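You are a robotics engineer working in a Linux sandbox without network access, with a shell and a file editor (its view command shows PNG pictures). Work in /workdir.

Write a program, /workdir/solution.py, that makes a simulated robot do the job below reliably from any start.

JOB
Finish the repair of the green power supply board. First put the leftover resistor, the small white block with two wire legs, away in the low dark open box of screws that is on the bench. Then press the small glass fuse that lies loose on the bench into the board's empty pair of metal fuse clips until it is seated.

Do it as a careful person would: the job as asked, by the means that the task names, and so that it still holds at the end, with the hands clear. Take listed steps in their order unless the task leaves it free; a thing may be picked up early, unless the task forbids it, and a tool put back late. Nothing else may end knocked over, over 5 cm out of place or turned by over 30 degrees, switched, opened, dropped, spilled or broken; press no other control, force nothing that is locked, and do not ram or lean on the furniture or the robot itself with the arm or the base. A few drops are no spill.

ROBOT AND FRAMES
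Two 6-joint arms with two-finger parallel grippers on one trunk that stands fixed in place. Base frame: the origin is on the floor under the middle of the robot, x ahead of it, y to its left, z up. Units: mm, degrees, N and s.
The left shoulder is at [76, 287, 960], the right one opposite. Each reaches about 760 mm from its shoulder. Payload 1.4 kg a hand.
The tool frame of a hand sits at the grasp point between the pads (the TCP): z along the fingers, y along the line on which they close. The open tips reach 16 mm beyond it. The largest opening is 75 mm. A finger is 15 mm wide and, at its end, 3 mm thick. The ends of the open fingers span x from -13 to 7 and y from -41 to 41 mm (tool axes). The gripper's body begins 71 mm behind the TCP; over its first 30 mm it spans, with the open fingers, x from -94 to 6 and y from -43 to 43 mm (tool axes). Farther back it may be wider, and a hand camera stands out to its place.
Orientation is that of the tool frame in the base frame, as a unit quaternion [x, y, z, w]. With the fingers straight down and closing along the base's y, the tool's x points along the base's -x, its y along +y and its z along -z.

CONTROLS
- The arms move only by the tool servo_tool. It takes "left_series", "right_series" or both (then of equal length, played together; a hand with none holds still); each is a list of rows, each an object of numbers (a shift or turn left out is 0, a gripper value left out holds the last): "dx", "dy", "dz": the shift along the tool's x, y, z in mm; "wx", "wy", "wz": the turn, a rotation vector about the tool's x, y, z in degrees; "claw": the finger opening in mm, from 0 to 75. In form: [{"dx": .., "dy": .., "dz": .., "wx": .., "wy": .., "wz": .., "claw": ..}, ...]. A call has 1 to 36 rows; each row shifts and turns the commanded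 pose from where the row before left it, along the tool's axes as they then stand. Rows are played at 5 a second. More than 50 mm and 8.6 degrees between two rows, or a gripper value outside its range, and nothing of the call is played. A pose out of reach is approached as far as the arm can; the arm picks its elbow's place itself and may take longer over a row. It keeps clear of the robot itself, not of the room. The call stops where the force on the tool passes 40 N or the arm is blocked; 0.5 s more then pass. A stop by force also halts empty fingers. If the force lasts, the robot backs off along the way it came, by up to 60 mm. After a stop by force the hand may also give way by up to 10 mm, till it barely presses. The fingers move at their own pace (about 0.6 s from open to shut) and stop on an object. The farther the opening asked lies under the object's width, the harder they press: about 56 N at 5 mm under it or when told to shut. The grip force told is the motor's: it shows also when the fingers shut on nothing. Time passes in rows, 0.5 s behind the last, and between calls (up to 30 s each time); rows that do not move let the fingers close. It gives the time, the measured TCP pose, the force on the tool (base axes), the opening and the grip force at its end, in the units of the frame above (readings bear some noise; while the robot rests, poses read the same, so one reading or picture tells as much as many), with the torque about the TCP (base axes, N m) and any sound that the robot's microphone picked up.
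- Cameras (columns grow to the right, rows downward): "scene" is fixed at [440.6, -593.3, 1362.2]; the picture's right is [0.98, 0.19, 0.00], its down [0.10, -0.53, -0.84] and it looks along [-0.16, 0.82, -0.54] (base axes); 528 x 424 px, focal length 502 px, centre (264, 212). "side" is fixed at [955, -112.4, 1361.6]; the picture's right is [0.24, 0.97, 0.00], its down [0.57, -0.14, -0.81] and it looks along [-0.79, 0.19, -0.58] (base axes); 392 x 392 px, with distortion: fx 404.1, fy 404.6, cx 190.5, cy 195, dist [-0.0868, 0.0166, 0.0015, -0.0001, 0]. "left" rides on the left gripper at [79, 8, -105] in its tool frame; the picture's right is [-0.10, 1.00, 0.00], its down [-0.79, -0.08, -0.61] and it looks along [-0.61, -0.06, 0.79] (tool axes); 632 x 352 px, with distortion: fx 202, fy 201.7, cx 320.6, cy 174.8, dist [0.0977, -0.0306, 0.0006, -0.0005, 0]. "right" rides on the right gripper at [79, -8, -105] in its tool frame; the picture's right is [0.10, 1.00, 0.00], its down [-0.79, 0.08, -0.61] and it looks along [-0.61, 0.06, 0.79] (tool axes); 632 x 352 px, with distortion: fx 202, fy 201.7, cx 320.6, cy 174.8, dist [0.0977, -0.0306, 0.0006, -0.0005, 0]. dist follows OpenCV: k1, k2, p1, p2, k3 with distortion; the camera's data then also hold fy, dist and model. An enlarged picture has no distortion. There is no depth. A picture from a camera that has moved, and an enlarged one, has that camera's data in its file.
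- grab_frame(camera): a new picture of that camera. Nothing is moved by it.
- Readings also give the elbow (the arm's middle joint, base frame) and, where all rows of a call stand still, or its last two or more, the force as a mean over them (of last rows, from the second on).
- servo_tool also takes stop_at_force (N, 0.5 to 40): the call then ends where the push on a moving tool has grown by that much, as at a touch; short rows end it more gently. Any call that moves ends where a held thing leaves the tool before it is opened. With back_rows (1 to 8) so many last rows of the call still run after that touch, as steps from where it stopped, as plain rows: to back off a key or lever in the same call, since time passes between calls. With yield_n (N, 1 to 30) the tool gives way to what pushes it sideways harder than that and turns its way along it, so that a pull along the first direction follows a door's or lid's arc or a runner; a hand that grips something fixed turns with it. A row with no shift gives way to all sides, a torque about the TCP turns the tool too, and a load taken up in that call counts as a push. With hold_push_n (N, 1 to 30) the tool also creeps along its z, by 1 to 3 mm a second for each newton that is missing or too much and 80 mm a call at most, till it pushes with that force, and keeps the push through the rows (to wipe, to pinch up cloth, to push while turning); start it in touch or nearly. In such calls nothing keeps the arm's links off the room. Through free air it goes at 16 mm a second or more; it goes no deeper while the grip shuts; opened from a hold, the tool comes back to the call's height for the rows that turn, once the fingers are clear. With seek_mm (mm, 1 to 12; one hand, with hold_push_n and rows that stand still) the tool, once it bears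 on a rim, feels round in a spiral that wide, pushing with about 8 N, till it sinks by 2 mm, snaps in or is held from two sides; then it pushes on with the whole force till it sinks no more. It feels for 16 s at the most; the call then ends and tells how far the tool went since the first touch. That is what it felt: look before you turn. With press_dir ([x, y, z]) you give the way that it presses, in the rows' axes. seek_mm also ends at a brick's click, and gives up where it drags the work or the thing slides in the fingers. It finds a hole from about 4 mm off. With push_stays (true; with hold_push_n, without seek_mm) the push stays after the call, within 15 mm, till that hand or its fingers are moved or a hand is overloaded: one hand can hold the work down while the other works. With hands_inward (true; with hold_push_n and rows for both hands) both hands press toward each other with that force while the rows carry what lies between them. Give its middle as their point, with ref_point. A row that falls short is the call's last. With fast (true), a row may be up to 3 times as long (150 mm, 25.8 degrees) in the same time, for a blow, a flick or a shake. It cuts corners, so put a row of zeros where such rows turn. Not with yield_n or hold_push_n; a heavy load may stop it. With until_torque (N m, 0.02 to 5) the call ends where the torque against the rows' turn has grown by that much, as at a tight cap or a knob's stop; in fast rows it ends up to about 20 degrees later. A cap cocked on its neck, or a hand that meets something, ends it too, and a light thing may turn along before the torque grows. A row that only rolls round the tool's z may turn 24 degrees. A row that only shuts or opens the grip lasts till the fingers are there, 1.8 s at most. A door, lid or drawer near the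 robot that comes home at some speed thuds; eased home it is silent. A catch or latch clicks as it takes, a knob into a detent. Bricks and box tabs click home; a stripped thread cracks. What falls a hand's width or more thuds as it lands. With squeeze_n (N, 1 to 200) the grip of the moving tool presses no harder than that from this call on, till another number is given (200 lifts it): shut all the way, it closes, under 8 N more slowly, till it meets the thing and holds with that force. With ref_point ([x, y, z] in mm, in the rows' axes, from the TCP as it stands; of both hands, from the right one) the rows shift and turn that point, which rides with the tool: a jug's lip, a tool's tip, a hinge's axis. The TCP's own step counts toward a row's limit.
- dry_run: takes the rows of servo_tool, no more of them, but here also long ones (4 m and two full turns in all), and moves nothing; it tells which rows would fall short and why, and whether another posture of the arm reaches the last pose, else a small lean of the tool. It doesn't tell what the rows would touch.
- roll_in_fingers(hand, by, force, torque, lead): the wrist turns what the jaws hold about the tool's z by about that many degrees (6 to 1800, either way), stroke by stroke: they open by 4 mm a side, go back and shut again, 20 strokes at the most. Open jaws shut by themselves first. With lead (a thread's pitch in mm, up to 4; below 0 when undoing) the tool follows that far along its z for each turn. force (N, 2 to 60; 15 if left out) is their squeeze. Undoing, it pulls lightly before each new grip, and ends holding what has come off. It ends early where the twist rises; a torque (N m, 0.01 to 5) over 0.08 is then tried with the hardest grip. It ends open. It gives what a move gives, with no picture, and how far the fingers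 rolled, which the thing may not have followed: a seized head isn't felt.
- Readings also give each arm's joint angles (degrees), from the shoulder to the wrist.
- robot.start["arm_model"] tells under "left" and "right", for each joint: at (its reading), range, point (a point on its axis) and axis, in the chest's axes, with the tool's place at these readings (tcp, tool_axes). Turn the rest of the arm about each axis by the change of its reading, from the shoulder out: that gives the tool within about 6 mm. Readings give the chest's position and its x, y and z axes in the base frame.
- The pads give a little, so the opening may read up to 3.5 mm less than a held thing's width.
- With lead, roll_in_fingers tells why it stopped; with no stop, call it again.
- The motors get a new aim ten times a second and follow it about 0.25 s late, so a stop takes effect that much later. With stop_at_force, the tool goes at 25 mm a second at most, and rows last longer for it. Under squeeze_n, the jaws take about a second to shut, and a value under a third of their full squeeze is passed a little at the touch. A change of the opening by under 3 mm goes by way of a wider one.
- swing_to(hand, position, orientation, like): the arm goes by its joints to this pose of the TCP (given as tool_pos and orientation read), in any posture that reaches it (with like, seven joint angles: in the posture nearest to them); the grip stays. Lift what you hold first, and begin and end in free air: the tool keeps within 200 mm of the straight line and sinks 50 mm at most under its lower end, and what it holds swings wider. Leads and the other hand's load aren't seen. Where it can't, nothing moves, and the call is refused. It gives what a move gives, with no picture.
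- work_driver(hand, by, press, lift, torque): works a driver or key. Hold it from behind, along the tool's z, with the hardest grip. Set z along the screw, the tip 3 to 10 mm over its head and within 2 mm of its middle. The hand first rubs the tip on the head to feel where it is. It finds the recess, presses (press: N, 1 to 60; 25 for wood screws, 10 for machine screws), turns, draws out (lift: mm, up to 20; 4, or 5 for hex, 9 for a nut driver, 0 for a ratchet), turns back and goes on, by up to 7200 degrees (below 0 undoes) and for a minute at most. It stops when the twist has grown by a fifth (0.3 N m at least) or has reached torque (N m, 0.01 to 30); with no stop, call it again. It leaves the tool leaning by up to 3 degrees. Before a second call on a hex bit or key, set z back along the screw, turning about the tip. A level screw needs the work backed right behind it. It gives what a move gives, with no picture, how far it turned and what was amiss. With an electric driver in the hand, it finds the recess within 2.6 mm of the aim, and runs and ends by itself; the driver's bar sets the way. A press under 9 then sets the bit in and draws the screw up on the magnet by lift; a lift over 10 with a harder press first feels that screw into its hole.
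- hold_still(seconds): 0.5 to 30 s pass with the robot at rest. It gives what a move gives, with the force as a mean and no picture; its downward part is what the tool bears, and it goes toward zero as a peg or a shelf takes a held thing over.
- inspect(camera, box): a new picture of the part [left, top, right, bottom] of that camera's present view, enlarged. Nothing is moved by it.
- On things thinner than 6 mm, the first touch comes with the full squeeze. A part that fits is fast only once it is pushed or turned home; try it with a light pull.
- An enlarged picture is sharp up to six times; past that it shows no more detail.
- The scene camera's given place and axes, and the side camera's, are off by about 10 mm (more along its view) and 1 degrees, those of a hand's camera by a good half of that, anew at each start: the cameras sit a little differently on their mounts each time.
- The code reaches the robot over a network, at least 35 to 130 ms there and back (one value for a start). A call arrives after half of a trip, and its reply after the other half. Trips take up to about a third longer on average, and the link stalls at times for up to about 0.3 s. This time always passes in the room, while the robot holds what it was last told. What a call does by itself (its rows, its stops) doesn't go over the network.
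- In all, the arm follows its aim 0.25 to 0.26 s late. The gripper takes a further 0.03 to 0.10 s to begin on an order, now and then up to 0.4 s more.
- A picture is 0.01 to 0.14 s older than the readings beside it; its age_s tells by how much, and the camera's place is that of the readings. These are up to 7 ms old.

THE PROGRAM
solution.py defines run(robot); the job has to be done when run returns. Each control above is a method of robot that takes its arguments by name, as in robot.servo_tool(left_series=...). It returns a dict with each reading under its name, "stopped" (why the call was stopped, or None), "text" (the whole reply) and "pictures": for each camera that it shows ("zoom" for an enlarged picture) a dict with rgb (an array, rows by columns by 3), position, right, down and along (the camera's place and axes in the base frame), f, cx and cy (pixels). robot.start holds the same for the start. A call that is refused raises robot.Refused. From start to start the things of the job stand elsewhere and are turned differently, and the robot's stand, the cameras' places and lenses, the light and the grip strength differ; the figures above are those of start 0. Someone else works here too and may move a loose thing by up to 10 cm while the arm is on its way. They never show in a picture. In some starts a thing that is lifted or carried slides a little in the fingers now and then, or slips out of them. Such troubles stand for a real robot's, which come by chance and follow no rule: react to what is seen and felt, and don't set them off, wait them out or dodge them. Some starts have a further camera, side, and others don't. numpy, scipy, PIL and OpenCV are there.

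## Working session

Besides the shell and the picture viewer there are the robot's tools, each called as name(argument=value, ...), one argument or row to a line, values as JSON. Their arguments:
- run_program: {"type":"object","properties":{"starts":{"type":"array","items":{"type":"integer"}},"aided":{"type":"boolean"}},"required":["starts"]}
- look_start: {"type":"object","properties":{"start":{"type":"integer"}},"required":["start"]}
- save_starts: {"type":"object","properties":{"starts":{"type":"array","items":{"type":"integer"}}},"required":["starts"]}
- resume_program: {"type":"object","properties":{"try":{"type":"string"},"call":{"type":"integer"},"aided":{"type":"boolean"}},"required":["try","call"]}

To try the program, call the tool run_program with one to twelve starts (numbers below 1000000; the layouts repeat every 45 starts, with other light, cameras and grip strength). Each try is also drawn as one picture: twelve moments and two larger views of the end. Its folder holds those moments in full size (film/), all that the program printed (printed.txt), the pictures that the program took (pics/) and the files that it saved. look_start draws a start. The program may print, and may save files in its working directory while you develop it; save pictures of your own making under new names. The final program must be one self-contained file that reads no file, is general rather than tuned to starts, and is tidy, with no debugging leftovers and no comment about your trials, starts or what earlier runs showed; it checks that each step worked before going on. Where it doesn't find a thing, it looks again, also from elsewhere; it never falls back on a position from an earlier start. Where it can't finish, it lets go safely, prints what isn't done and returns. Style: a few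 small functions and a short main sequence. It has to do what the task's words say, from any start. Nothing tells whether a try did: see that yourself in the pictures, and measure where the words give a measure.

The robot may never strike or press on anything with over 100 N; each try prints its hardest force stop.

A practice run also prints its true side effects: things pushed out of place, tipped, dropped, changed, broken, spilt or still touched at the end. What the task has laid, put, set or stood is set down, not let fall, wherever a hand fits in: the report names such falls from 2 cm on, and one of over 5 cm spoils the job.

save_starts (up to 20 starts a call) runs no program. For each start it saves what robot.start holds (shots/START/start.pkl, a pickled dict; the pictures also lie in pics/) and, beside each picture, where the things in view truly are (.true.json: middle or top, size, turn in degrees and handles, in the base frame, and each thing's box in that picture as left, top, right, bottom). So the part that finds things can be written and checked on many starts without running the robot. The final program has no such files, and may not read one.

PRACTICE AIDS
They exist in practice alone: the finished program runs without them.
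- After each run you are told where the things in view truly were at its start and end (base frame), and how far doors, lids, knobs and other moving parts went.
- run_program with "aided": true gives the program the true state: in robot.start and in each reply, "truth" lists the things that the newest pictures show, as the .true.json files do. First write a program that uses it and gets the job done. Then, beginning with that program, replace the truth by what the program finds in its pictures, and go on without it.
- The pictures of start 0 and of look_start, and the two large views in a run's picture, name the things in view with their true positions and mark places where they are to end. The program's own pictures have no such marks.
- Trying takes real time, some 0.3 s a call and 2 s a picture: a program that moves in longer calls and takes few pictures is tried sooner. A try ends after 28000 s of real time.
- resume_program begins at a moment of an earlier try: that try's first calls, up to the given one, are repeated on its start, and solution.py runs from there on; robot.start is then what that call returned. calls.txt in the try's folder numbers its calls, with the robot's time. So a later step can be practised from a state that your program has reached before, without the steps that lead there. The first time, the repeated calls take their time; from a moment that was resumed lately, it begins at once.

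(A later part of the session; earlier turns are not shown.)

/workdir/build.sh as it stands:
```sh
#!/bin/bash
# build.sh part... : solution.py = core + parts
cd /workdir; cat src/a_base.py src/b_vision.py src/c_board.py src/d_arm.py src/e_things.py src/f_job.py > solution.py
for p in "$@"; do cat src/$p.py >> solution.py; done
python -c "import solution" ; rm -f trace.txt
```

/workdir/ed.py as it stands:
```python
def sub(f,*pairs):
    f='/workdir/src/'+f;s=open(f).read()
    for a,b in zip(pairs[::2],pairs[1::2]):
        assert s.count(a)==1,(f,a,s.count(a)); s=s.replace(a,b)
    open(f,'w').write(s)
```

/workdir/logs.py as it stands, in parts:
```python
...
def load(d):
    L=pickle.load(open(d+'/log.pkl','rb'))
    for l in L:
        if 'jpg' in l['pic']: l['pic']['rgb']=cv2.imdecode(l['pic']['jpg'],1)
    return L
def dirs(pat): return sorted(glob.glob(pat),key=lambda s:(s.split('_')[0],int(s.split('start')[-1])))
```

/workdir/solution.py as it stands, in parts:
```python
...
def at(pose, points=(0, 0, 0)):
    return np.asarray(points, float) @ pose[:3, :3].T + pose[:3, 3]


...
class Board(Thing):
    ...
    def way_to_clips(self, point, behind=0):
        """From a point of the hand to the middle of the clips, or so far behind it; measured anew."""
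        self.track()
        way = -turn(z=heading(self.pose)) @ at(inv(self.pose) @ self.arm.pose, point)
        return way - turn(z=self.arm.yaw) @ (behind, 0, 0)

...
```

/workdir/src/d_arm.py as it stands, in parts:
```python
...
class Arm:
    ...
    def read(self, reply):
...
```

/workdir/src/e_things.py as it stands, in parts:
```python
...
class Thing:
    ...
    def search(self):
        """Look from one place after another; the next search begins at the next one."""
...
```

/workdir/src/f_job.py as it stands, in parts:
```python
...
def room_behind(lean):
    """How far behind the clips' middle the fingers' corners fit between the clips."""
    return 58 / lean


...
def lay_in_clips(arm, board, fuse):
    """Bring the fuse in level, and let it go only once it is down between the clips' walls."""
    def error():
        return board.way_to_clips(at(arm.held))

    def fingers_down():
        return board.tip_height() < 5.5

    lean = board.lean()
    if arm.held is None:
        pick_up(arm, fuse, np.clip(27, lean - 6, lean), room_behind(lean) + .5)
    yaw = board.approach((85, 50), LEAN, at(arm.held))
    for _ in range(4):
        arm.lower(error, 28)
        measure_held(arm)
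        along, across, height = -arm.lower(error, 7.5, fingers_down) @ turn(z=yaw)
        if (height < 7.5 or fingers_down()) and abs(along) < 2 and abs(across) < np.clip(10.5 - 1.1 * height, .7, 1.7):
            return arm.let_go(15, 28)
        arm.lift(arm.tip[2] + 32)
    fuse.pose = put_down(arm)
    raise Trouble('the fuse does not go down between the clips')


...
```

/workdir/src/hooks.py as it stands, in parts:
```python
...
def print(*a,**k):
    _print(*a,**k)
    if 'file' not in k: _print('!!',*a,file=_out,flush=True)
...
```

```bash
cd /workdir; python cmp.py runs/055_start0 | cut -c1-260 | sed -n '25,110p'; cat cmp.py
```

```text
t26.6 touch_down d[0. 0. 0.] g[0.7 0.5 -10.2] z777.4 F[-2.8 -1.5 6.1] w30.9 {push: 3}
t27.4 touch_down d[0. 0. 7.5] g[-0.2 0.3 0.4] z777.8 F[0.7 -2. 1.7] w30.9 |#19 RESISTOR 0.26 [357.6 137.9 776.3] yaw -70.5 moved [2.6 -9.4 -8.2] tool [-5.5 -0.4 21.5]
t29.3 grip d[0. 0. 0.] g[-2. -0.3 0.2] z778.4 F[0.9 -1.6 2.8] w21.8
t30.0 lift d[4. -2.1 14. ] g[-3.3 1.5 4.8] z783.2 F[0.1 -0.2 -2.9] w21.1
t30.8 lift d[0. 0. 18.6] g[2.1 -0.8 20.2] z803.4 F[-0.3 -0.5 -1.6] w21.1
t32.1 grip d[0. 0. 0.] g[0.1 0. 0. ] z803.4 F[0.1 -1. -2. ] w21.1 |#20 RESISTOR 0.33 [352.3 154.8 793.4] yaw -72.5 moved [-2.7 7.5 8.9] tool [12.1 3.3 25.4]
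t33.0 lower d[2.8 -1.7 -5.8] g[4.9 -2.3 0.3] z804.1 F[-6. 2.3 2. ] w21.1 |#21 RESISTOR 0.48 [354.9 145.1 783.2] yaw -73.6 moved [0.2 0.6 0.9] tool [8.7 -0.7 37.1]
t33.9 lower d[0.3 -0.4 -5.8] g[3.2 -1.7 -4.5] z799.5 F[-2.3 0.6 2. ] w21.1 |#22 RESISTOR 0.51 [354.8 145.6 784.6] yaw -73.9 moved [-0.3 1.3 2.3] tool [10.6 -3. 31.1]
t34.8 lower d[-1.4 0.3 -4.8] g[1.5 -1. -3.4] z796.7 F[-0.9 -0.4 2.6] w21.1 |#23 RESISTOR 0.48 [353.7 146.1 782.7] yaw -73.3 moved [-1.5 2.7 0.4] tool [12.4 -4.7 29.4]
t35.6 lower d[-2.9 2.3 -4.1] g[-3.5 2.6 -5.7] z791.5 F[1.3 -1. 0.2] w21.1 |#24 RESISTOR 0.31 [355.1 141. 776.1] yaw -72.6 moved [1.4 -4.7 -6.2] tool [4.2 -2. 33.1]
t36.5 lower d[-0.6 1.6 -3. ] g[-0.8 1.4 -3. ] z788.8 F[1.4 -1.6 1.7] w21.1 |#25 RESISTOR 0.21 [355.8 140.7 778.5] yaw -71.4 moved [1.9 -6.5 -3.8] tool [0.9 -0.5 28.8]
t37.4 lower d[0.2 0.9 -3. ] g[1.5 0.6 -3.3] z785.8 F[-0.4 -0.2 1.4] w21.1 |#26 RESISTOR 0.23 [355.3 142.2 778.5] yaw -71.8 moved [1.4 -5. -3.8] tool [1.7 -1.6 25.6]
t38.2 lower d[-0.5 0.8 -3. ] g[-0.1 1.4 -3.4] z782.8 F[-0.1 0. 1.2] w21.1 |#27 RESISTOR 0.17 [355.5 142.2 778.3] yaw -72.1 moved [1.6 -5. -4. ] tool [-0.5 -1.5 23. ]
t39.1 lower d[-0.3 0. -3. ] g[0.7 -0. -3.4] z779.5 F[0. -0.7 2.2] w21.1 |#28 RESISTOR 0.20 [356.7 138.1 776.4] yaw -71.4 moved [2.8 -9.1 -5.9] tool [-4.8 -2. 23. ]
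t41.8 touch_down d[0. 0. 0.] g[0.5 -0.1 -1.2] z778.8 F[0.3 -1. 6.1] w21.1 {push: 3}
t42.5 touch_down d[0. 0. 7.5] g[-0.1 0. 0.7] z779.5 F[0.9 -1.4 1.5] w21.1 |#29 RESISTOR 0.18 [355.2 144.7 780.1] yaw -71.4 moved [1.4 -2.5 -2.2] tool [0.7 -1.6 17.5]
t44.8 grip d[0. 0. 0.] g[-1.8 0.5 -0.6] z779.2 F[1.6 -1.9 0.8] w8.7 {'squeeze_n': 4}
t46.2 grip d[0. 0. 0.] g[0.1 0. 0. ] z779.2 F[0.6 -1.5 0.3] w8.7 {'squeeze_n': 20}
t46.9 lift d[4. -2. 14.] g[-2.1 1.2 7.4] z786.6 F[-2.6 -0.7 -3.1] w8.7
t47.7 lift d[0. 0. 17.9] g[3. -1.2 18.4] z805. F[-0.3 -1. -2. ] w8.7
t48.5 lift d[4. -2. 14.] g[3.9 -0.8 12.6] z817.6 F[-1.3 -0.2 -2. ] w8.7
t49.4 lift d[0. 0. 37.4] g[-0.5 -0.7 38. ] z855.6 F[-0.4 -1. -2.7] w8.7
t50.4 go d[-0.1 -0. 44.4] g[-1.4 1.5 42.8] z898.4 F[-0.9 -0.9 -2.6] w8.7
t53.6 go d[98.6 70.2 16.1] g[99.7 66.7 26.3] z924.7 F[-8.7 1. -2.3] w8.7 |#30 BOX 0.60 [460.8 221. 828.9] yaw 23.2 moved [4.6 0.6 -3.1] tool [25.8 3.6 110.6]
t54.7 go d[1.7 3.1 -55.5] g[3.1 2.6 -52.2] z872.9 F[2.8 -0.4 2.5] w8.7 |#31 BOX 0.61 [461.6 224.4 827.9] yaw 23.0 moved [2.6 4.1 -4.1] tool [12.5 3.8 60.9]
#32 BOX 0.60 [461.4 224.4 828. ] yaw 23.4 moved [2.7 1. -4. ] tool [12.3 3.7 60.3]
t55.8 lower d[-2.7 1.3 -10.6] g[-1.7 0.4 -9.5] z862.6 F[0.5 0. 1.3] w8.7 |#33 BOX 0.59 [461.8 225.1 834.7] yaw 23.6 moved [3.4 1.7 2.7] tool [6.5 3. 45.4]
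t56.7 lower d[1.5 2.4 -8.3] g[1. 2.4 -8.2] z854.7 F[-1.2 0. 1.8] w8.7 |#34 BOX 0.54 [462.2 226. 832.3] yaw 23.4 moved [-1.9 0.2 0.3] tool [6.2 1.6 39.7]
t57.6 lower d[-0. 1. -6.4] g[0.9 -0.4 -7.4] z847.5 F[-0.3 -0.6 1.3] w8.7 |#35 BOX 0.59 [460.4 225.3 831.7] yaw 23.3 moved [-2. -0.9 -0.3] tool [7.1 2.2 32.4]
t58.5 lower d[-2. 0.5 -4.5] g[-1.8 1.5 -5.5] z842. F[1.4 -1.9 1.4] w8.7 |#36 BOX 0.58 [460.8 226.1 832.1] yaw 24.7 moved [0.6 0.9 0.1] tool [3.9 0.6 27.5]
t59.5 lower d[-0.4 0.2 -3.2] g[0. 0.2 -2.5] z839.9 F[-0.1 -0.5 1.8] w8.7 |#37 BOX 0.57 [460.3 226.2 832.5] yaw 23.7 moved [-0.6 -0. 0.5] tool [3.8 0.5 25. ]
t60.4 lower d[-0.5 0.1 -3. ] g[-1.2 0.5 -3.4] z836.9 F[0. 0.2 0.3] w8.7 |#38 BOX 0.56 [462.2 227. 831.4] yaw 23.7 moved [1.4 0.7 -0.6] tool [0.5 -0.7 23.7]
t61.3 lower d[0.6 -0.1 -3. ] g[1.1 -0.3 -3.1] z833.9 F[-0.6 0.5 1.8] w8.7 |#39 BOX 0.54 [461.4 226.8 831.8] yaw 22.6 moved [-0.1 0. -0.2] tool [1.6 0.1 20. ]
t62.2 lower d[-0.4 -0.1 -3. ] g[-1.7 -0.8 -4.2] z830. F[1.1 -0.8 2.9] w8.7 |#40 BOX 0.55 [459.4 226. 833.5] yaw 24.9 moved [-1.8 -0.8 1.5] tool [0.6 -0.2 14.3]
t63.1 lower d[0.5 0. -3. ] g[0.4 0.3 -2.9] z827.3 F[-0.2 -0.6 1.5] w8.7 |#41 BOX 0.55 [459.7 226.3 833.3] yaw 24.2 moved [-1.4 -0.3 1.3] tool [0.2 -0.1 11.9]
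t68.2 touch_down d[0. 0. 0.] g[1.2 -0.1 -45.4] z782.1 F[1.5 -0.6 6.2] w8.7 {push: 3}
t69.0 touch_down d[0. 0. 7.5] g[0. 0.2 0.5] z782.6 F[-4.1 0.2 2.6] w8.7
t70.5 grip d[0. 0. 0.] g[-0.5 1.2 0.1] z782.7 F[0.6 0.1 2.2] w17.7
t71.3 lift d[4.4 -0.8 14. ] g[-1.3 0.4 6.2] z788.9 F[-1.5 0. -1.3] w17.7
t72.6 lift d[0. 0. 73.2] g[-0.1 -0.4 68.4] z857.4 F[-4.8 -0.3 -2.9] w17.7
t73.3 lift d[0. 0. 8.] g[1.1 -0.4 8. ] z865.4 F[-0.6 -0.4 -2.7] w17.7
t74.2 go d[-0.1 0.3 34.6] g[-0.8 0.4 36.5] z901.9 F[3. -0.3 -0.5] w17.7
t76.8 go d[-199.8 173.4 97. ] g[-196.1 176. 97.7] z1000.6 F[4.8 2.6 3.1] w17.7
t78.8 go d[160.4 -30.4 -115.4] g[158.8 -30.5 -113. ] z887.3 F[-6.9 1.9 -0.7] w55.1 |#42 FINGER 0.88 [418. -427.2 879.5] yaw -179.4 moved [9.4 2.8 -7.6] tool [-2.3 2.8 23.7]
#42 FINGER 0.88 [417.9 -427.2 879.5] yaw -179.3 moved [-0. -0. 0.1] tool [-2.3 2.8 23.6]
t82.0 go d[-30. 369.4 83.4] g[-26.8 371. 85.2] z971.7 F[6.2 2.6 2.3] w55.1 | #44 B27 tip[-95.9 64.2 155.8] [-0.6 -3. -37.7]
t84.5 go d[-11.6 -111.4 -2.1] g[-12. -113.5 -4.4] z967.7 F[7.1 3.4 1.9] w55.1 |#46 FUSE 0.52 [436. -180. 791.] yaw -90.9 moved [-4. -7. 8.4] tool [-60.5 -5.1 192.2]
t87.8 go d[59.5 -7.9 -64.9] g[61. -7. -63.3] z902.6 F[4.8 1.2 1.1] w24.0 |#47 FUSE 0.54 [438.5 -185. 793.6] yaw -91.9 moved [2.5 -5. 2.6] tool [55. -2. 113.9]
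t88.9 go d[1.3 0.9 -64.9] g[3.4 1.6 -57.6] z844.8 F[0.4 0.6 1.7] w24.0 |#48 GLASS 0.53 [437.5 -167.2 771.8] yaw -91.6 moved [-0.6 11.1 -10.8] tool [26.7 3.9 86.8]
#49 GLASS 0.52 [437.4 -165.1 769.4] yaw -91.2 moved [-0.7 11.4 -13.2] tool [25.7 4.1 90. ]
t89.8 lower d[-1.1 -1.3 -12. ] g[-1.7 -1.1 -12.5] z832.2 F[2.1 0.4 2.1] w24.0 |#50 GLASS 0.56 [437.7 -164.5 769.1] yaw -90.7 moved [-0.4 11.9 -13.5] tool [19.1 1.2 79.3]
t90.7 lower d[0.3 -1. -11. ] g[0.6 -0.3 -12.1] z819.9 F[-0.1 0.3 0.9] w24.0 |#51 GLASS 0.59 [438. -164.2 770.1] yaw -91.6 moved [-0.2 13. -12.5] tool [13.2 0.6 67.3]
t91.6 lower d[0.5 -0.8 -7.9] g[2. -0.1 -7.7] z812. F[-0.3 0.8 1.9] w24.0 |#52 GLASS 0.63 [438. -168. 774.6] yaw -91.9 moved [-0.5 9.1 -8. ] tool [11.9 1.7 54.6]
t92.4 lower d[-0.3 -0.6 -6. ] g[0.8 -1.6 -6.6] z805.4 F[0.5 0.4 1.4] w24.0 |#53 GLASS 0.63 [438.2 -168.1 775.1] yaw -92.8 moved [-0.2 8.7 -7.5] tool [7.7 1.9 48.7]
t93.3 lower d[-0.5 0.3 -4.4] g[0.8 0.4 -3.6] z801.8 F[0.6 0. 2.1] w24.0 |#54 GLASS 0.65 [437.7 -166.4 774.2] yaw -92.7 moved [-0.9 10.6 -8.4] tool [5.5 2.6 46.8]
t94.2 lower d[-0.8 0.2 -3.5] g[-0.7 0.3 -3.9] z797.9 F[1.2 0.1 2.2] w24.0 |#55 GLASS 0.65 [438.1 -166.4 775.4] yaw -92.7 moved [-0.1 10.4 -7.2] tool [3.9 1. 41.9]
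t95.0 lower d[-0. 0.5 -3. ] g[0.9 -0.4 -1.8] z796.1 F[-0.9 0.1 1.7] w24.0 |#56 GLASS 0.65 [438.1 -167.3 775.6] yaw -92.4 moved [-0.4 8.3 -7. ] tool [3.6 1.6 39.7]
t95.9 lower d[-0.3 0.3 -3. ] g[0.3 0.4 -2.7] z793.3 F[0.5 -0.1 1.3] w24.0 |#57 GLASS 0.66 [438.2 -168. 776.5] yaw -92.1 moved [-0.3 8.4 -6.1] tool [3. 1.2 35.7]
t96.8 lower d[-0.2 0.2 -3. ] g[0.8 -0. -3.4] z789.5 F[-0.2 -0.4 1.2] w24.0 |#58 GLASS 0.68 [437.8 -167. 776.3] yaw -92.0 moved [-0.8 9.2 -6.3] tool [0.9 1.7 33.2]
t97.6 lower d[-0.5 0.4 -3. ] g[0.3 0.7 -3.4] z786.3 F[0.9 -0.6 2.3] w24.0 |#59 GLASS 0.68 [437.7 -166.9 777.1] yaw -91.9 moved [-0.5 8.9 -5.5] tool [-0.2 1.4 29. ]
t100.3 touch_down d[0. 0. 0.] g[0.5 -0.1 -4.1] z782. F[0.3 0.3 5.6] w24.0 {push: 3}
t101.0 touch_down d[0. 0. 7.5] g[0.2 -0.1 0.6] z782.6 F[0.2 0.1 0.7] w24.0 |#60 GLASS 0.70 [438. -164.5 776.2] yaw -92.4 moved [-0.1 10.4 -6.4] tool [-3.5 1.4 27.7]
t102.7 grip d[0. 0. 0.] g[-2.2 -0.3 -0.6] z782.1 F[0.6 -1.2 2.5] w14.1
t103.4 lift d[4.3 1.4 14. ] g[0.1 0. 6. ] z788.1 F[-2. -0.2 -1.8] w13.9
t104.2 lift d[0. 0. 18.5] g[0.7 0.6 17.9] z806. F[0.4 -0.8 -1.5] w13.9
t105.6 grip d[0. 0. 0.] g[0.1 0.1 0. ] z806. F[-0.5 -0.6 -1.8] w13.9 |#61 GLASS 0.62 [437.8 -167.5 776.6] yaw -92.5 moved [-0.8 10.7 -8.6] tool [8.5 -1.1 47.3]
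t106.4 lower d[1.7 -1.4 -5.1] g[2.2 -0.8 -0.3] z805.7 F[-0.3 -0.4 0. ] w13.9 |#62 GLASS 0.62 [438. -165.7 773.7] yaw -92.3 moved [-0.2 12. -11.6] tool [7.1 0.5 50.5]
t107.3 lower d[1. -1.9 -4.9] g[3.4 -0.5 -0.6] z804.8 F[-3.1 0.1 2.8] w13.9 |#63 GLASS 0.63 [438. -168. 775.] yaw -92.3 moved [-0.6 11.4 -10.3] tool [8.2 3.7 47.9]
t108.1 lower d[-0.7 -2.2 -4.8] g[3.7 -2.4 -3. ] z801.7 F[0.5 0.3 2.5] w13.9 |#64 GLASS 0.62 [437.9 -168.5 776.2] yaw -92.1 moved [-0.9 11.8 -9.1] tool [5. 7.4 44.5]
t109.0 lower d[-2.7 -0.6 -4. ] g[-2.8 -1.1 -4.9] z796.7 F[1.1 0.6 0.7] w13.9 |#65 GLASS 0.63 [438.3 -168.6 776.3] yaw -92.0 moved [-0.5 11.3 -8.9] tool [1.9 3.2 40.1]
t109.9 lower d[-0.4 -0.3 -3. ] g[1.2 -0.3 -1.8] z794.6 F[-0.2 0.5 1. ] w13.9 |#66 GLASS 0.63 [438.1 -166.4 775.1] yaw -91.8 moved [-0.9 14. -10.2] tool [-0.6 4. 40.4]
t110.7 lower d[-0.8 -0.1 -3. ] g[-0.1 -0.3 -3. ] z791.5 F[-0.1 0.1 2.5] w13.9 |#67 GLASS 0.64 [438.3 -169.4 777.5] yaw -91.7 moved [-0.6 10.8 -7.8] tool [-0.1 2.9 34.3]
t111.6 lower d[-0.3 -0.1 -3. ] g[-0.1 -0. -2.8] z788.6 F[0.3 0.3 1.9] w13.9 |#68 GLASS 0.65 [438.4 -168.2 776.8] yaw -92.3 moved [-0.4 12.2 -8.4] tool [-2.2 2.2 32.6]
t112.5 lower d[0.1 -0.1 -3. ] g[1.3 -0. -3.1] z785.3 F[0.1 0.4 2.5] w13.9 |#69 GLASS 0.69 [438.2 -167.9 776.9] yaw -92.2 moved [-0.8 12.4 -8.3] tool [-3.7 3.1 29.8]
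t115.1 touch_down d[0. 0. 0.] g[0.2 -0.1 -3.7] z781.7 F[0. 0.1 6.3] w14.1 {push: 3}
t115.9 touch_down d[0. 0. 7.5] g[0. 0.2 0.9] z782.6 F[0.3 0.5 0.2] w13.9 |#70 GLASS 0.72 [438.2 -167.1 777.1] yaw -93.5 moved [-0.7 13.3 -8.1] tool [-5.5 2.7 27.1]
t118.9 grip d[0. 0. 0.] g[-0.9 -0.7 -0.1] z782.2 F[-2.7 0.2 1.2] w4.2 {'squeeze_n': 4}
t120.3 grip d[0. 0. 0.] g[0.1 0. 0. ] z782.2 F[-2.7 0.5 2.7] w4.2 {'squeeze_n': 20}
t121.0 lift d[4.3 1.3 14. ] g[1.1 0.5 7.1] z789.3 F[-2.3 0.4 -2.3] w4.2
t121.8 lift d[0. 0. 18.3] g[-2.2 -0.5 12.8] z802.1 F[-0.3 0.7 -3.1] w4.2
t122.6 lift d[0. 0. 8.] g[1.3 0.3 8.6] z810.7 F[1.7 0.5 -1.2] w4.2
t123.4 lift d[4.3 1.3 14. ] g[5.2 1.2 14. ] z824.7 F[-0.8 0. -3.2] w4.2
t124.3 lift d[0. 0. 30.3] g[-0.6 -0.5 30.7] z855.4 F[-0.9 -0.2 -2.7] w4.2
t125.3 go d[-0.1 0. 44.6] g[-1.3 -0.7 45. ] z900.4 F[-0.1 0.7 -2.4] w4.2
t127.3 go d[52.4 130.8 -2.3] g[53.8 128.7 8.1] z908.5 F[-8.7 -5.2 -3.2] w4.2 | #71 B30 tip[-5.3 -7. 88.8] [-0.8 -23.6 0.3] fuse [-2.1 -6.9 91.7] [0.2 0.1]
t128.6 go d[-2.4 8.3 -41.6] g[2. 10.8 -35.3] z873.3 F[-4.4 -3.5 1. ] w4.2 | #72 B27 tip[2.9 -0.9 53.5] [-1.1 -23.3 0. ] fuse [6.1 -0.9 56.4] [0. -0.2]
import sys,re
# compact trace: join each move with the following BOARD line
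o=[]
for l in open(sys.argv[1]+'/trace.txt'):
    l=re.sub(r'\s+',' ',l).replace('[ ','[').strip()
    if l.startswith('look'): continue
    m=re.match(r'(t[\d.]+) (\w) (\S*) ?d (\[.*?\]) got (\[.*?\]) tip \[.*? (\S+) ?\] F (\[.*?\]) w (\S+)(.*)',l)
    if m: o.append('%s %s d%s g%s z%s F%s w%s%s'%(m[1],m[3].split('.')[-2 if m[3].endswith('shift') and '.' in m[3] else -1],m[4],m[5],m[6],m[7],m[8],m[9].replace("'hold_push_n'",'push')));continue
    m=re.match(r'(#\d+) BOARD (\d+) .*?tip (.*)',l)
    if m: l=' %s B%s tip%s'%(m[1],m[2],m[3].replace('tilts ',''))
    if l.startswith((' #','#')) and o and len(o[-1])<130: o[-1]+=' |'+l
    else: o.append(l)
print('\n'.join(o))
```

```bash
cd /workdir; python cmp.py runs/055_start0 | cut -c1-230 | sed -n '111,165p' | grep -v "lift d"; grep -n "look" runs/055_start0/trace.txt | awk -F'fuse' '{print $1}' | head -0; grep "look \(7[0-9]\|8[0-9]\|9[0-9]\|10[0-9]\|11[0-9]\) " runs/055_start0/trace.txt | sed 's/.*look \([0-9]*\) .*\( fuse[^)]*\)).*/\1 \2/' | cut -c1-100 | awk 'NR%3==0'
```

```text
 #73 B27 tip[2.9 -0.9 53.5] [-1.1 -23.3 0. ] fuse [6.1 -0.8 56.4] [0. -0.2]
t130.0 lower d[-3.2 -1.8 -7.1] g[-4.2 -3.1 -12. ] z861.2 F[-1.6 -0.5 0.3] w4.2 | #74 B24 tip[-2.3 0.2 41.2] [-1. -22.4 0.1] fuse [1. 0.3 44.1] [0. -1.1]
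t131.0 lower d[-0.4 -0.5 -4. ] g[0.1 -0.1 -1.6] z859.4 F[0.4 0.4 1.6] w4.2 | #75 B24 tip[-2.1 0.2 39.5] [-1. -22.5 0. ] fuse [1.2 0.3 42.4] [0. -1.]
t132.1 lower d[-0.5 -0.6 -3.6] g[-0.7 -0.7 -3.8] z855.4 F[1.9 0.3 1.4] w4.2 | #76 B24 tip[-3.1 0.5 35.6] [-1. -22.4 0. ] fuse [0.2 0.5 38.5] [0. -1.]
t133.2 lower d[0.1 -0.3 -3. ] g[0.6 -0.2 -1.5] z853.8 F[0.3 0.7 1.9] w4.2 | #77 B24 tip[-2.6 0.4 33.8] [-1. -22.6 0.1] fuse [0.6 0.5 36.7] [0. -0.8]
t134.2 lower d[-0.1 -0.4 -3. ] g[-0.1 -0.7 -3.1] z850.5 F[-3.4 -1.8 0.9] w4.2 | #78 B24 tip[-2.9 0.5 30.8] [-1. -22.7 0.1] fuse [0.3 0.5 33.7] [0. -0.8]
t135.3 lower d[0.1 -0.4 -3. ] g[0.4 -0.5 -2.7] z847.5 F[-1.4 -0.2 1. ] w4.2 | #79 B24 tip[-3.1 0.5 27.7] [-1.1 -22.8 0. ] fuse [0.2 0.6 30.6] [0. -0.7]
t136.4 lower d[0.1 -0.3 -3. ] g[-0.3 -0.8 -2.5] z845. F[-2.7 -1.9 2.6] w4.2 | #80 B24 tip[-3.7 0.7 25.2] [-1.1 -22.7 0. ] fuse [-0.5 0.7 28.1] [0. -0.8]
t137.4 lower d[0.5 -0.2 -3. ] g[0.9 0.1 -1.9] z842.7 F[1.2 0.2 1.7] w4.2 | #81 B23 tip[-2.8 0.5 22.9] [-1.1 -22.9 0. ] fuse [0.4 0.5 25.8] [0. -0.6]
#82 GLASS 0.58 [495.8 -45. 845.3] yaw 37.1 moved [-0.1 -0.1 -0.2] tool [3.1 0. 14.7] | #83 B23 tip[-2.8 0.5 22.8] [-1.1 -22.9 0.1] fuse [0.2 0.6 25.5] [0. -0.6]
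t139.0 lower d[0.1 -0.4 -4.5] g[-0.6 -1.4 -4.7] z837.8 F[-1.2 -0.1 0.9] w4.2 | #84 B23 tip[-3.9 0.7 17.9] [-1.1 -22.7 0.1] fuse [-0.8 0.8 20.6] [0. -0.7]
t140.0 lower d[0.7 -0.1 -3.3] g[0.6 -0.4 -4.6] z833.1 F[-0.9 -0.8 0.8] w4.2 | #85 B21 tip[-3.6 0.7 13.4] [-1. -22.5 0.1] fuse [-0.5 0.7 16.1] [0. -1.]
t141.1 lower d[0.5 -0.2 -3. ] g[0.3 0.5 -1.7] z831.3 F[-3.1 -2.2 1.3] w4.2 | #86 B21 tip[-3. 0.6 11.4] [-1.1 -22.8 0.1] fuse [0. 0.6 14.1] [0. -0.7]
t142.1 lower d[0.2 -0.3 -3. ] g[1.4 -0.4 -2.2] z828.6 F[-1.7 -0.8 1.7] w4.2 | #87 B22 tip[-1.9 0.4 8.7] [-1.1 -22.9 0.1] fuse [1.2 0.5 11.4] [0. -0.6]
t143.2 lower d[-0.4 -0.6 -3. ] g[0.1 -0.9 -2.2] z826.1 F[0.8 1.4 1.6] w4.2 | #88 B21 tip[-2.3 0.4 6.3] [-1.1 -22.9 0.1] fuse [0.8 0.5 9. ] [0. -0.6]
t144.2 lower d[-0.2 -0.5 -3. ] g[0.1 0. -2.6] z823.4 F[-4.1 -2.6 3.6] w4.2 | #89 B19 tip[-2. 0.2 3.8] [-1.1 -23. 0.1] fuse [1.1 0.3 6.5] [0.1 -0.4]
t146.1 grip d[0. 0. 0.] g[-0.2 -1.2 -2.3] z821.1 F[1.3 1.9 2. ] w15.1
t150.3 grip d[0. 0. 0.] g[0.2 0.1 0.4] z846.6 F[-0.6 0.1 -2.3] w0.0 | #90 B25 tip[-4.4 -0.5 26.1] [-0.9 -21.2 -0. ]
t151.3 lower d[0.7 0.9 -3.3] g[0.5 0.3 0. ] z846.7 F[-2.6 0. -0.9] w0.0 | #91 B25 tip[-4.1 -0.6 26.7] [-1. -21.4 -0. ]
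t152.4 lower d[0.5 0.9 -3.4] g[1.1 1.2 0.4] z847.1 F[-0.6 -0.6 -1.1] w0.0 | #92 B24 tip[-2.7 -0.9 26.9] [-1. -21.7 -0. ]
t153.4 lower d[-0.2 0.5 -3.5] g[2. 0.7 0.5] z847.4 F[-1.2 -0.7 0.6] w0.0 | #93 B23 tip[-0.6 -1.3 27.2] [-1. -22.1 -0. ]
t154.4 lower d[-1.4 -0.1 -3.5] g[0.1 -0.2 -3. ] z844. F[2.5 1.7 0.7] w0.0 | #94 B22 tip[-0.2 -1.3 23.6] [-1.1 -22.3 -0. ]
t155.5 lower d[-1.5 -0.2 -3. ] g[-0.4 0.3 -1.9] z842. F[2.1 1.3 0.5] w0.0 | #95 B23 tip[-0.4 -1.3 21.9] [-1.1 -22.4 -0. ]
t156.5 lower d[-1.5 -0.2 -3. ] g[-1.6 -0.6 -4.3] z837.8 F[3. 1.8 0.6] w0.0 | #96 B25 tip[-2.3 -0.9 17.3] [-1.1 -22.2 -0. ]
t157.6 lower d[-0.4 0.3 -3. ] g[-0.5 -0.3 -2.6] z834.8 F[3.2 1.6 0.9] w0.0 | #97 B25 tip[-2.8 -0.7 14.4] [-1.1 -22.2 -0. ]
t158.6 lower d[-0.1 0.5 -3. ] g[0.8 0.2 -1.2] z833.4 F[-1.2 -0.8 1.1] w0.0 | #98 B25 tip[-1.9 -0.9 13.2] [-1.2 -22.5 -0. ]
t159.7 lower d[-0.6 0.2 -3. ] g[-0.4 -0.3 -2.4] z830.9 F[-1.1 -0.6 0.6] w0.0 | #99 B24 tip[-2.6 -0.7 11. ] [-1.2 -22.5 -0.1]
t161.7 stroke d[-3.1 -1.3 -10. ] g[0.7 0.9 -3.6] z827.1 F[-5.4 -4.8 1. ] w0.0
t165.0 lower d[0.5 -0.1 -5.3] g[1.2 -0.6 -0.1] z854.6 F[2.7 1.5 0.1] w0.0 | #101 B24 tip[-2.4 0.6 34.4] [-1. -21.8 -0.1]
t166.1 lower d[0.2 -0.3 -5.4] g[2.2 1. -1.4] z853.2 F[1.7 0.6 1.7] w0.0 | #102 B24 tip[0.3 0.1 33. ] [-1.1 -22.5 -0.1]
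t167.1 lower d[-1.3 -1.1 -5. ] g[-2.3 -1.7 -7.1] z845.9 F[3.5 1.4 0.8] w0.0 | #103 B24 tip[-3. 0.7 25.5] [-1.1 -22.1 -0.1]
t168.1 lower d[0.5 -0.2 -3.1] g[1.5 1.2 0.1] z845.8 F[1.8 0.8 3. ] w0.0 | #104 B22 tip[-0.5 0.3 25.7] [-1.1 -22.7 -0.1]
t169.2 lower d[-0.9 -0.9 -3.2] g[-1.1 -1.5 -4.4] z841.1 F[2.7 1.5 1.2] w0.0 | #105 B25 tip[-2.3 0.6 20.9] [-1.2 -22.6 -0.1]
t170.2 lower d[0.1 -0.4 -3. ] g[0.3 -0.7 -1.8] z839.3 F[2.1 0.9 2. ] w0.0 | #106 B25 tip[-2.2 0.5 19.6] [-1.2 -22.7 -0.1]
t171.2 lower d[0.1 -0.4 -3. ] g[0.1 -0.2 -1. ] z838.3 F[1. 1. 1.6] w0.0 | #107 B24 tip[-1.6 0.5 18.1] [-1.2 -22.9 -0.1]
t172.3 lower d[-0.3 -0.5 -3. ] g[-1. -1.2 -3.3] z834.6 F[0.2 0.1 1.6] w0.0 | #108 B24 tip[-2.7 0.8 14.5] [-1.1 -22.8 -0.1]
t173.3 lower d[0.4 -0.3 -3. ] g[1.4 0.6 -1.2] z833.4 F[1.5 0.3 2. ] w0.0 | #109 B24 tip[-1.3 0.4 13.5] [-1.3 -23.1 -0.1]
t174.4 lower d[-0.5 -0.6 -3. ] g[0. -0.4 -2.1] z831.2 F[2.3 1. 3.1] w0.0 | #110 B24 tip[-1.2 0.4 11.2] [-1.2 -23.1 -0.1]
t176.4 stroke d[-4.5 -3. -12.6] g[0.3 -1.2 -5.5] z825.4 F[-5.4 -3.1 2.3] w0.0
!! The clips did not snap; taking the fuse out again.
t179.9 go d[0. -0. 43.5] g[-0.2 0.1 44.8] z901.3 F[-3.6 -2.2 -3.3] w0.0
t180.9 go d[3. 2.8 3.1] g[2.8 5. 8.1] z909.7 F[0.4 1.5 0.1] w11.1 | #111 B22 tip[1.8 3.4 87.3] [-1.3 -32.2 0.3]
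t182.2 go d[0.1 -1.7 -37.4] g[3. -0.3 -24.7] z884.8 F[1.4 0.1 2.5] w11.1 | #112 B24 tip[4.6 0.6 63. ] [-1.7 -34. -0.2] | #113 B24 tip[4.6 0.6 63. ] [-1.7 -34. -0.1]
t183.5 lower d[-2.9 -2.7 -12. ] g[-3. -3.2 -14.8] z869.8 F[2.8 2.4 2.5] w11.1 | #114 B23 tip[0.1 0.5 48.1] [-1.7 -33.7 -0.2]
t184.6 lower d[-0.8 -1. -10.9] g[-1.1 -0.8 -9.7] z859.8 F[1.8 0. 3.3] w11.1 | #115 B22 tip[-1.1 0.4 38. ] [-1.7 -33.8 -0.3]
t185.6 lower d[-0.3 -0.5 -8.3] g[-0.3 -1.8 -8.2] z851.3 F[0. 0.1 1.9] w11.1 | #116 B22 tip[-2.1 -0.1 29.6] [-1.8 -33.7 -0.3]
72  fuse', [504.0, -50.0, 870.0], -141.0, 0
75  fuse', [500.0, -52.0, 856.0], -141.0, 1
78  fuse', [499.0, -53.0, 848.0], -141.0, 1
81  fuse', [499.0, -53.0, 840.0], -141.0, 0
84  fuse', [498.0, -53.0, 835.0], -141.0, 1
87  fuse', [500.0, -52.0, 826.0], -141.0, 0
90  fuse', [500.0, -52.0, 819.0], -140.0, 0
93  fuse', [500.0, -52.0, 819.0], -140.0, 0
96  fuse', [500.0, -52.0, 819.0], -140.0, 0
99  fuse', [500.0, -52.0, 819.0], -140.0, 0
102  fuse', [500.0, -52.0, 819.0], -140.0, 0
105  fuse', [500.0, -52.0, 819.0], -140.0, 0
108  fuse', [500.0, -52.0, 819.0], -140.0, 0
111  fuse', [502.0, -51.0, 819.0], -140.0, 11
114  fuse', [502.0, -51.0, 819.0], -140.0, 11
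117  fuse', [502.0, -51.0, 819.0], -140.0, 11
```

```bash
cd /workdir; cat rel.py logs.py; cat > rel4.py <<'E'
import sys,numpy as np,logs,pickle
d=sys.argv[1]
L=pickle.load(open(d+'/log.pkl','rb'))
last=None;B=None
for i,e in enumerate(L):
    T={t['name']:t for t in e['truth']}
    b=[t for n,t in T.items() if 'supply' in n]; f=[t for n,t in T.items() if 'fuse' in n]
    if b:B=b[0]
    if f and B and f[0]['centre'][2]>800 and f[0]['centre'][2]<830:
        a=np.radians(B['yaw']);R=np.array([[np.cos(a),np.sin(a)],[-np.sin(a),np.cos(a)]])
        r=R@(np.array(f[0]['centre'][:2])-B['centre'][:2])-(14.1,-43.9)
        s=(np.round(r,1).tolist(),f[0]['centre'],f[0]['yaw'],f[0]['tilt'],B['centre'],B['yaw'])
        if s!=last: print(i,e['tag'],s)
        last=s
E
python rel4.py runs/055_start0; python rel4.py runs/055_start30; grep -n "heard\|!!" runs/055_start0/trace.txt runs/055_start30/trace.txt | cut -c1-250
```

```text
import glob,re,sys,numpy as np
from logs import dirs
for pat in sys.argv[1:]:
  for d in dirs(pat):
    try: T=open(d+'/trace.txt').read().split('\n')
    except: continue
    tr=[t for t in T if "' fuse'" in t and "'board'" in t]
    if not tr: continue
    g=lambda t,n:re.search(r"\('%s', \[([^]]*)\], ([-\d.]+), (\d+)"%n,t).groups()
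    b,f=g(tr[-1],'board'),g(tr[-1],' fuse');y=np.radians(float(b[1]));dv=np.array(eval(f[0]))-eval(b[0])
    R=np.array([[np.cos(y),np.sin(y)],[-np.sin(y),np.cos(y)]])
    k=[i for i,t in enumerate(T) if 'snap' in t and 'heard' in t]
    tl=[t for t in T[:k[0] if k else None] if 'tilts' in t][-1]
    print(d[5:],'snap' if k else '----','board',b[1],'rel yaw %.0f'%((float(f[1])-float(b[1])+90)%360-90),'tilt',f[2],np.round(R@dv[:2],1),tl[tl.index('tip'):][:60])
import pickle,glob,cv2,re,numpy as np
def load(d):
    L=pickle.load(open(d+'/log.pkl','rb'))
    for l in L:
        if 'jpg' in l['pic']: l['pic']['rgb']=cv2.imdecode(l['pic']['jpg'],1)
    return L
def dirs(pat): return sorted(glob.glob(pat),key=lambda s:(s.split('_')[0],int(s.split('start')[-1])))
86 lay_in_clips.lower.track_r ([1.1, -0.2], [499.0, -53.0, 828.0], -141.0, 1, [459.0, -29.0, 813.0], 40.0)
87 lay_in_clips.lower.track_r ([2.5, -0.1], [500.0, -52.0, 826.0], -141.0, 0, [459.0, -29.0, 813.0], 40.0)
88 lay_in_clips.lower.track_r ([2.5, -0.1], [500.0, -52.0, 823.0], -141.0, 1, [459.0, -29.0, 813.0], 40.0)
89 lay_in_clips.lower.track_r ([2.5, -0.1], [500.0, -52.0, 821.0], -141.0, 0, [459.0, -29.0, 813.0], 40.0)
90 press_home.lower.track_r ([2.5, -0.1], [500.0, -52.0, 819.0], -140.0, 0, [459.0, -29.0, 813.0], 40.0)
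111 take_from_clips.approach.track_r ([4.7, -0.6], [502.0, -51.0, 819.0], -140.0, 11, [459.0, -29.0, 813.0], 40.0)
163 lay_in_clips.lower.track_r ([1.0, 1.2], [498.0, -52.0, 829.0], -141.0, 1, [459.0, -29.0, 813.0], 40.0)
164 lay_in_clips.lower.track_r ([1.8, 0.6], [499.0, -52.0, 825.0], -141.0, 1, [459.0, -29.0, 813.0], 40.0)
165 lay_in_clips.lower.track_r ([2.5, -0.1], [500.0, -52.0, 823.0], -141.0, 1, [459.0, -29.0, 813.0], 40.0)
166 lay_in_clips.lower.track_r ([3.3, -0.7], [501.0, -52.0, 822.0], -141.0, 1, [459.0, -29.0, 813.0], 40.0)
167 press_home.lower.track_r ([3.3, -0.7], [501.0, -52.0, 819.0], -141.0, 0, [459.0, -29.0, 813.0], 40.0)
177 press_home.lower.track_r ([3.9, 0.0], [501.0, -51.0, 819.0], -140.0, 10, [459.0, -29.0, 813.0], 40.0)
263 lay_in_clips.lower.track_r ([0.3, 0.4], [499.0, -53.0, 828.0], -141.0, 45, [460.0, -29.0, 813.0], 40.0)
264 lay_in_clips.lower.track_r ([-1.1, 0.3], [498.0, -54.0, 824.0], -141.0, 45, [460.0, -29.0, 813.0], 40.0)
265 lay_in_clips.lower.track_r ([0.3, 0.4], [499.0, -53.0, 823.0], -141.0, 45, [460.0, -29.0, 813.0], 40.0)
266 lay_in_clips.lower.track_r ([0.3, 0.4], [499.0, -53.0, 821.0], -141.0, 45, [460.0, -29.0, 813.0], 40.0)
267 press_home.lower.track_r ([-0.3, -0.3], [499.0, -54.0, 819.0], -140.0, 45, [460.0, -29.0, 813.0], 40.0)
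277 press_home.lower.track_r ([1.1, -0.2], [500.0, -53.0, 819.0], -140.0, 45, [460.0, -29.0, 813.0], 40.0)
367 lay_in_clips.lower.track_r ([1.8, 0.6], [500.0, -53.0, 827.0], -141.0, 2, [460.0, -30.0, 813.0], 40.0)
368 lay_in_clips.lower.track_r ([0.3, 0.4], [499.0, -54.0, 823.0], -141.0, 2, [460.0, -30.0, 813.0], 40.0)
369 lay_in_clips.lower.track_r ([1.1, -0.2], [500.0, -54.0, 821.0], -141.0, 2, [460.0, -30.0, 813.0], 40.0)
370 press_home.lower.track_r ([0.3, 0.4], [499.0, -54.0, 819.0], -140.0, 0, [460.0, -30.0, 813.0], 40.0)
104 lay_in_clips.lower.track_r ([2.3, 0.6], [448.0, -46.0, 827.0], -97.0, 8, [403.0, -57.0, 813.0], 83.0)
105 lay_in_clips.lower.track_r ([1.4, -0.5], [449.0, -47.0, 825.0], -97.0, 8, [403.0, -57.0, 813.0], 83.0)
106 lay_in_clips.lower.track_r ([1.4, -0.5], [449.0, -47.0, 822.0], -97.0, 8, [403.0, -57.0, 813.0], 83.0)
107 press_home.lower.track_r ([1.4, -0.5], [449.0, -47.0, 819.0], -97.0, 0, [403.0, -57.0, 813.0], 83.0)
117 press_home.lower.track_r ([2.4, -0.4], [449.0, -46.0, 819.0], -97.0, 0, [403.0, -57.0, 813.0], 83.0)
192 lay_in_clips.lower.track_r ([0.1, 0.5], [448.0, -49.0, 827.0], -97.0, 18, [403.0, -57.0, 813.0], 82.0)
193 lay_in_clips.lower.track_r ([1.2, -0.4], [449.0, -48.0, 825.0], -97.0, 18, [403.0, -57.0, 813.0], 82.0)
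194 lay_in_clips.lower.track_r ([1.2, -0.4], [449.0, -48.0, 822.0], -97.0, 18, [403.0, -57.0, 813.0], 82.0)
195 press_home.lower.track_r ([1.2, -0.4], [449.0, -48.0, 819.0], -97.0, 0, [403.0, -57.0, 813.0], 82.0)
runs/055_start0/trace.txt:376:!! The clips did not snap; taking the fuse out again.
runs/055_start0/trace.txt:640:!! The clips did not snap; taking the fuse out again.
runs/055_start0/trace.txt:1005:!! The clips did not snap; taking the fuse out again.
runs/055_start0/trace.txt:1327:t667.7 r press_home.stroke d [-2.8 -1.  -9.7] got [-1.9 -0.6 -3.6] tip [492.5 -48.  827.1] F [-8.6 -5.7  0.6] w 0.0   heard: snap
runs/055_start0/trace.txt:1333:!! Done.
runs/055_start30/trace.txt:426:!! The clips did not snap; taking the fuse out again.
runs/055_start30/trace.txt:697:t348.2 r press_home.stroke d [-2.8 -1.8 -9.6] got [-0.2 -1.1 -3.6] tip [444.2 -56.1 821.6] F [-5.1 -2.8  2.9] w 0.0   heard: snap
runs/055_start30/trace.txt:704:!! Done.
```

```bash
cd /workdir; cat > rel5.py <<'E'
import sys,re,numpy as np
from logs import dirs
rows=[]
for pat in sys.argv[1:]:
  for d in dirs(pat):
    T=open(d+'/trace.txt').read().split('\n')
    B=None;cur=[];true=None;state=0;after=None
    def flush(snap):
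        global cur
        if len(cur)>3:
            a=np.array(cur[-8:]);s=-np.sign(a[-1,4]-a[-1,2]) # +1: hand heads +x
            err=(a[:,0]-a[:,2]).mean()*s
            print(d[5:],'head %+d'%s,'lean %.0f'%a[-1,6],'meas %.1f'%(a[-1,2]*s),'true-meas %.1f'%err,'dz %.1f'%(a[:,7]-a[:,8]).mean(),'tip %.1f z %.1f'%(a[-1,4]*s,a[-1,5]),'after %.1f'%(after[0]*s if after is not None else 99),'tilt',a[-1,9],snap)
            rows.append((s,a[-1,2]*s,err,after[0]*s if after is not None else np.nan,snap=='snap',(a[:,7]-a[:,8]).mean()))
        cur=[]
    for t in T:
        if t.strip().startswith('look'):
            g=lambda n:re.search(r"\('%s', \[([^]]*)\], ([-\d.]+), (\d+)"%n,t)
            if g('board'): B=g('board').groups()
            true=None
            if g(' fuse') and B:
                f=g(' fuse').groups();y=np.radians(float(B[1]));dv=np.array(eval(f[0]))-eval(B[0])
                true=np.r_[np.array([[np.cos(y),np.sin(y)],[-np.sin(y),np.cos(y)]])@dv[:2]-(14.1,-43.9),eval(f[0])[2]-814.6,float(f[2])]
                if 'press_home' in t and state==1: after=true;state=2
            lay='lay_in_clips' in t
        m=re.search(r'BOARD .*tip \[(.*?)\] tilts \[(.*?)\] fuse \[(.*?)\]',t)
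        if m and true is not None and lay:
            tip,ti,fu=(np.array(x.split(),float) for x in m.groups())
            cur.append((true[0],true[1],fu[0],fu[1],tip[0],tip[2],-ti[1],true[2],fu[2],true[3]));state=1;after=None
        if 'heard: snap' in t: flush('snap')
        if 'did not snap' in t: flush('----')
r=np.array(rows)
for s in(1,-1):
    k=r[:,0]==s;print(s,k.sum(),'meas',r[k,1].mean().round(2),r[k,1].std().round(2),'err',r[k,2].mean().round(2),r[k,2].std().round(2),'after',np.nanmean(r[k,3]).round(2),np.nanstd(r[k,3]).round(2))
print(np.corrcoef(r[:,2],r[:,5])[0,1],np.polyfit(r[:,5],r[:,2],1))
E
python rel5.py 'runs/036_*' 'runs/050_*' 'runs/055_*'
```

```text
036_start1 head +1 lean 40 meas -0.4 true-meas 1.4 dz -0.2 tip -0.5 z 4.5 after 0.5 tilt 14.0 ----
036_start13 head -1 lean 22 meas 0.0 true-meas -1.1 dz 0.7 tip -1.9 z 4.5 after -1.7 tilt 1.0 snap
036_start14 head +1 lean 24 meas -0.1 true-meas 0.4 dz -0.2 tip -1.9 z 4.3 after 0.3 tilt 2.0 snap
036_start15 head +1 lean 24 meas -0.0 true-meas 0.0 dz -0.0 tip -1.6 z 4.1 after -0.2 tilt 2.0 snap
036_start16 head -1 lean 23 meas 0.9 true-meas 1.0 dz -0.7 tip -2.2 z 4.0 after 1.1 tilt 3.0 ----
036_start17 head -1 lean 23 meas -0.4 true-meas -0.9 dz 0.5 tip -1.5 z 4.7 after -1.5 tilt 0.0 snap
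036_start18 head -1 lean 24 meas -0.3 true-meas 0.2 dz 0.6 tip -3.2 z 3.5 after 0.2 tilt 2.0 snap
036_start19 head +1 lean 23 meas 0.0 true-meas -0.4 dz 0.3 tip -1.4 z 4.1 after -0.8 tilt 1.0 snap
036_start20 head -1 lean 24 meas -0.7 true-meas 0.1 dz -0.0 tip -2.5 z 3.8 after -0.6 tilt 0.0 snap
036_start21 head +1 lean 22 meas -0.9 true-meas 0.5 dz -0.4 tip -3.5 z 3.7 after 0.7 tilt 3.0 snap
036_start22 head -1 lean 24 meas 0.4 true-meas -0.4 dz 0.9 tip -1.3 z 4.9 after -1.1 tilt 4.0 snap
036_start24 head -1 lean 24 meas 0.3 true-meas 1.2 dz -0.6 tip -1.4 z 4.5 after -0.5 tilt 2.0 snap
050_start0 head +1 lean 24 meas 1.0 true-meas 0.2 dz -0.2 tip -1.3 z 5.1 after 1.1 tilt 90.0 ----
050_start1 head -1 lean 41 meas -0.4 true-meas -2.0 dz -0.1 tip -0.5 z 4.2 after -1.3 tilt 9.0 snap
050_start5 head +1 lean 24 meas 0.3 true-meas 0.8 dz -0.1 tip -3.6 z 4.4 after 1.1 tilt 2.0 snap
050_start6 head -1 lean 29 meas 0.9 true-meas -1.0 dz 1.0 tip -1.9 z 2.8 after 0.5 tilt 6.0 snap
050_start7 head +1 lean 26 meas -0.4 true-meas 0.0 dz 0.2 tip -2.6 z 4.2 after -0.3 tilt 8.0 snap
050_start8 head -1 lean 22 meas -0.3 true-meas -0.0 dz 0.1 tip -2.9 z 4.9 after -0.1 tilt 3.0 snap
050_start9 head -1 lean 23 meas -1.1 true-meas 1.2 dz -0.1 tip -2.6 z 3.9 after -0.0 tilt 1.0 snap
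050_start10 head -1 lean 23 meas 0.6 true-meas -0.1 dz 0.1 tip -2.3 z 4.5 after 0.2 tilt 1.0 snap
050_start11 head -1 lean 24 meas 0.4 true-meas 1.0 dz -0.2 tip -2.1 z 3.8 after 0.8 tilt 2.0 snap
050_start12 head +1 lean 30 meas -1.2 true-meas 0.6 dz 0.0 tip -2.6 z 4.7 after -0.9 tilt 11.0 snap
050_start16 head -1 lean 23 meas 1.0 true-meas 0.3 dz 0.1 tip -2.8 z 4.2 after 1.1 tilt 3.0 snap
050_start26 head +1 lean 24 meas 1.0 true-meas -0.2 dz 0.4 tip -1.2 z 4.4 after 0.7 tilt 1.0 snap
055_start0 head +1 lean 23 meas 1.1 true-meas 1.2 dz -0.4 tip -2.0 z 3.8 after 2.5 tilt 0.0 ----
055_start0 head +1 lean 23 meas 1.4 true-meas 2.0 dz -0.9 tip -2.5 z 4.1 after 3.3 tilt 1.0 ----
055_start0 head +1 lean 23 meas 0.9 true-meas -0.2 dz 0.0 tip -2.8 z 3.6 after -0.3 tilt 45.0 ----
055_start0 head +1 lean 22 meas 0.1 true-meas 0.8 dz -0.5 tip -2.2 z 4.1 after 0.3 tilt 2.0 snap
055_start27 head +1 lean 24 meas -0.4 true-meas -0.1 dz 0.3 tip -3.0 z 3.7 after -0.7 tilt 1.0 snap
055_start29 head -1 lean 24 meas 0.8 true-meas -0.6 dz 0.9 tip -3.1 z 3.9 after 0.4 tilt 13.0 snap
055_start30 head +1 lean 24 meas 0.2 true-meas 1.6 dz -0.4 tip -3.2 z 3.8 after 1.4 tilt 8.0 ----
055_start30 head +1 lean 24 meas 0.6 true-meas 0.7 dz 0.2 tip -2.8 z 3.3 after 1.2 tilt 18.0 snap
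055_start31 head -1 lean 23 meas -0.6 true-meas 0.8 dz -0.0 tip -3.4 z 3.8 after 0.3 tilt 1.0 snap
055_start32 head -1 lean 24 meas 0.9 true-meas 1.7 dz -0.6 tip -3.3 z 4.4 after 2.1 tilt 2.0 snap
055_start33 head +1 lean 22 meas -0.3 true-meas 0.4 dz 0.6 tip -3.7 z 4.0 after 0.7 tilt 3.0 snap
055_start35 head -1 lean 23 meas -0.2 true-meas -0.1 dz 0.3 tip -3.4 z 5.4 after -0.3 tilt 1.0 snap
055_start36 head -1 lean 24 meas 0.9 true-meas 1.2 dz -0.4 tip -1.5 z 5.4 after 1.6 tilt 1.0 snap
055_start37 head -1 lean 23 meas 0.2 true-meas 0.5 dz -0.1 tip -2.2 z 5.4 after 0.9 tilt 0.0 snap
055_start38 head +1 lean 24 meas 1.2 true-meas 1.6 dz -0.2 tip -2.5 z 3.7 after 2.4 tilt 1.0 snap
055_start39 head -1 lean 24 meas 0.1 true-meas 0.4 dz 0.2 tip -3.3 z 4.1 after 0.4 tilt 1.0 snap
1 19 meas 0.22 0.72 err 0.58 0.67 after 0.69 1.12
-1 21 meas 0.16 0.61 err 0.15 0.91 after 0.11 0.98
-0.7138604101165308 [-1.34260754  0.40502368]
```

```bash
cd /workdir
python - <<'E'
import ed
ed.sub('f_job.py',
"        return board.way_to_clips(at(arm.held))","        return board.way_to_clips(at(arm.held), .9)    # a little short: letting go and pressing move it ahead",
"room_behind(lean) + .5)","room_behind(lean) - .4)",
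"abs(along) < 2 and abs(across) < np.clip","abs(along) < 1.7 and abs(across) < np.clip")
E
./build.sh hooks; grep -n "room_behind" solution.py
```

```text
712:def room_behind(lean):
738:        pick_up(arm, fuse, np.clip(27, lean - 6, lean), room_behind(lean) - .4)
755:    behind, strokes = room_behind(board.lean()), [20, 28]
```

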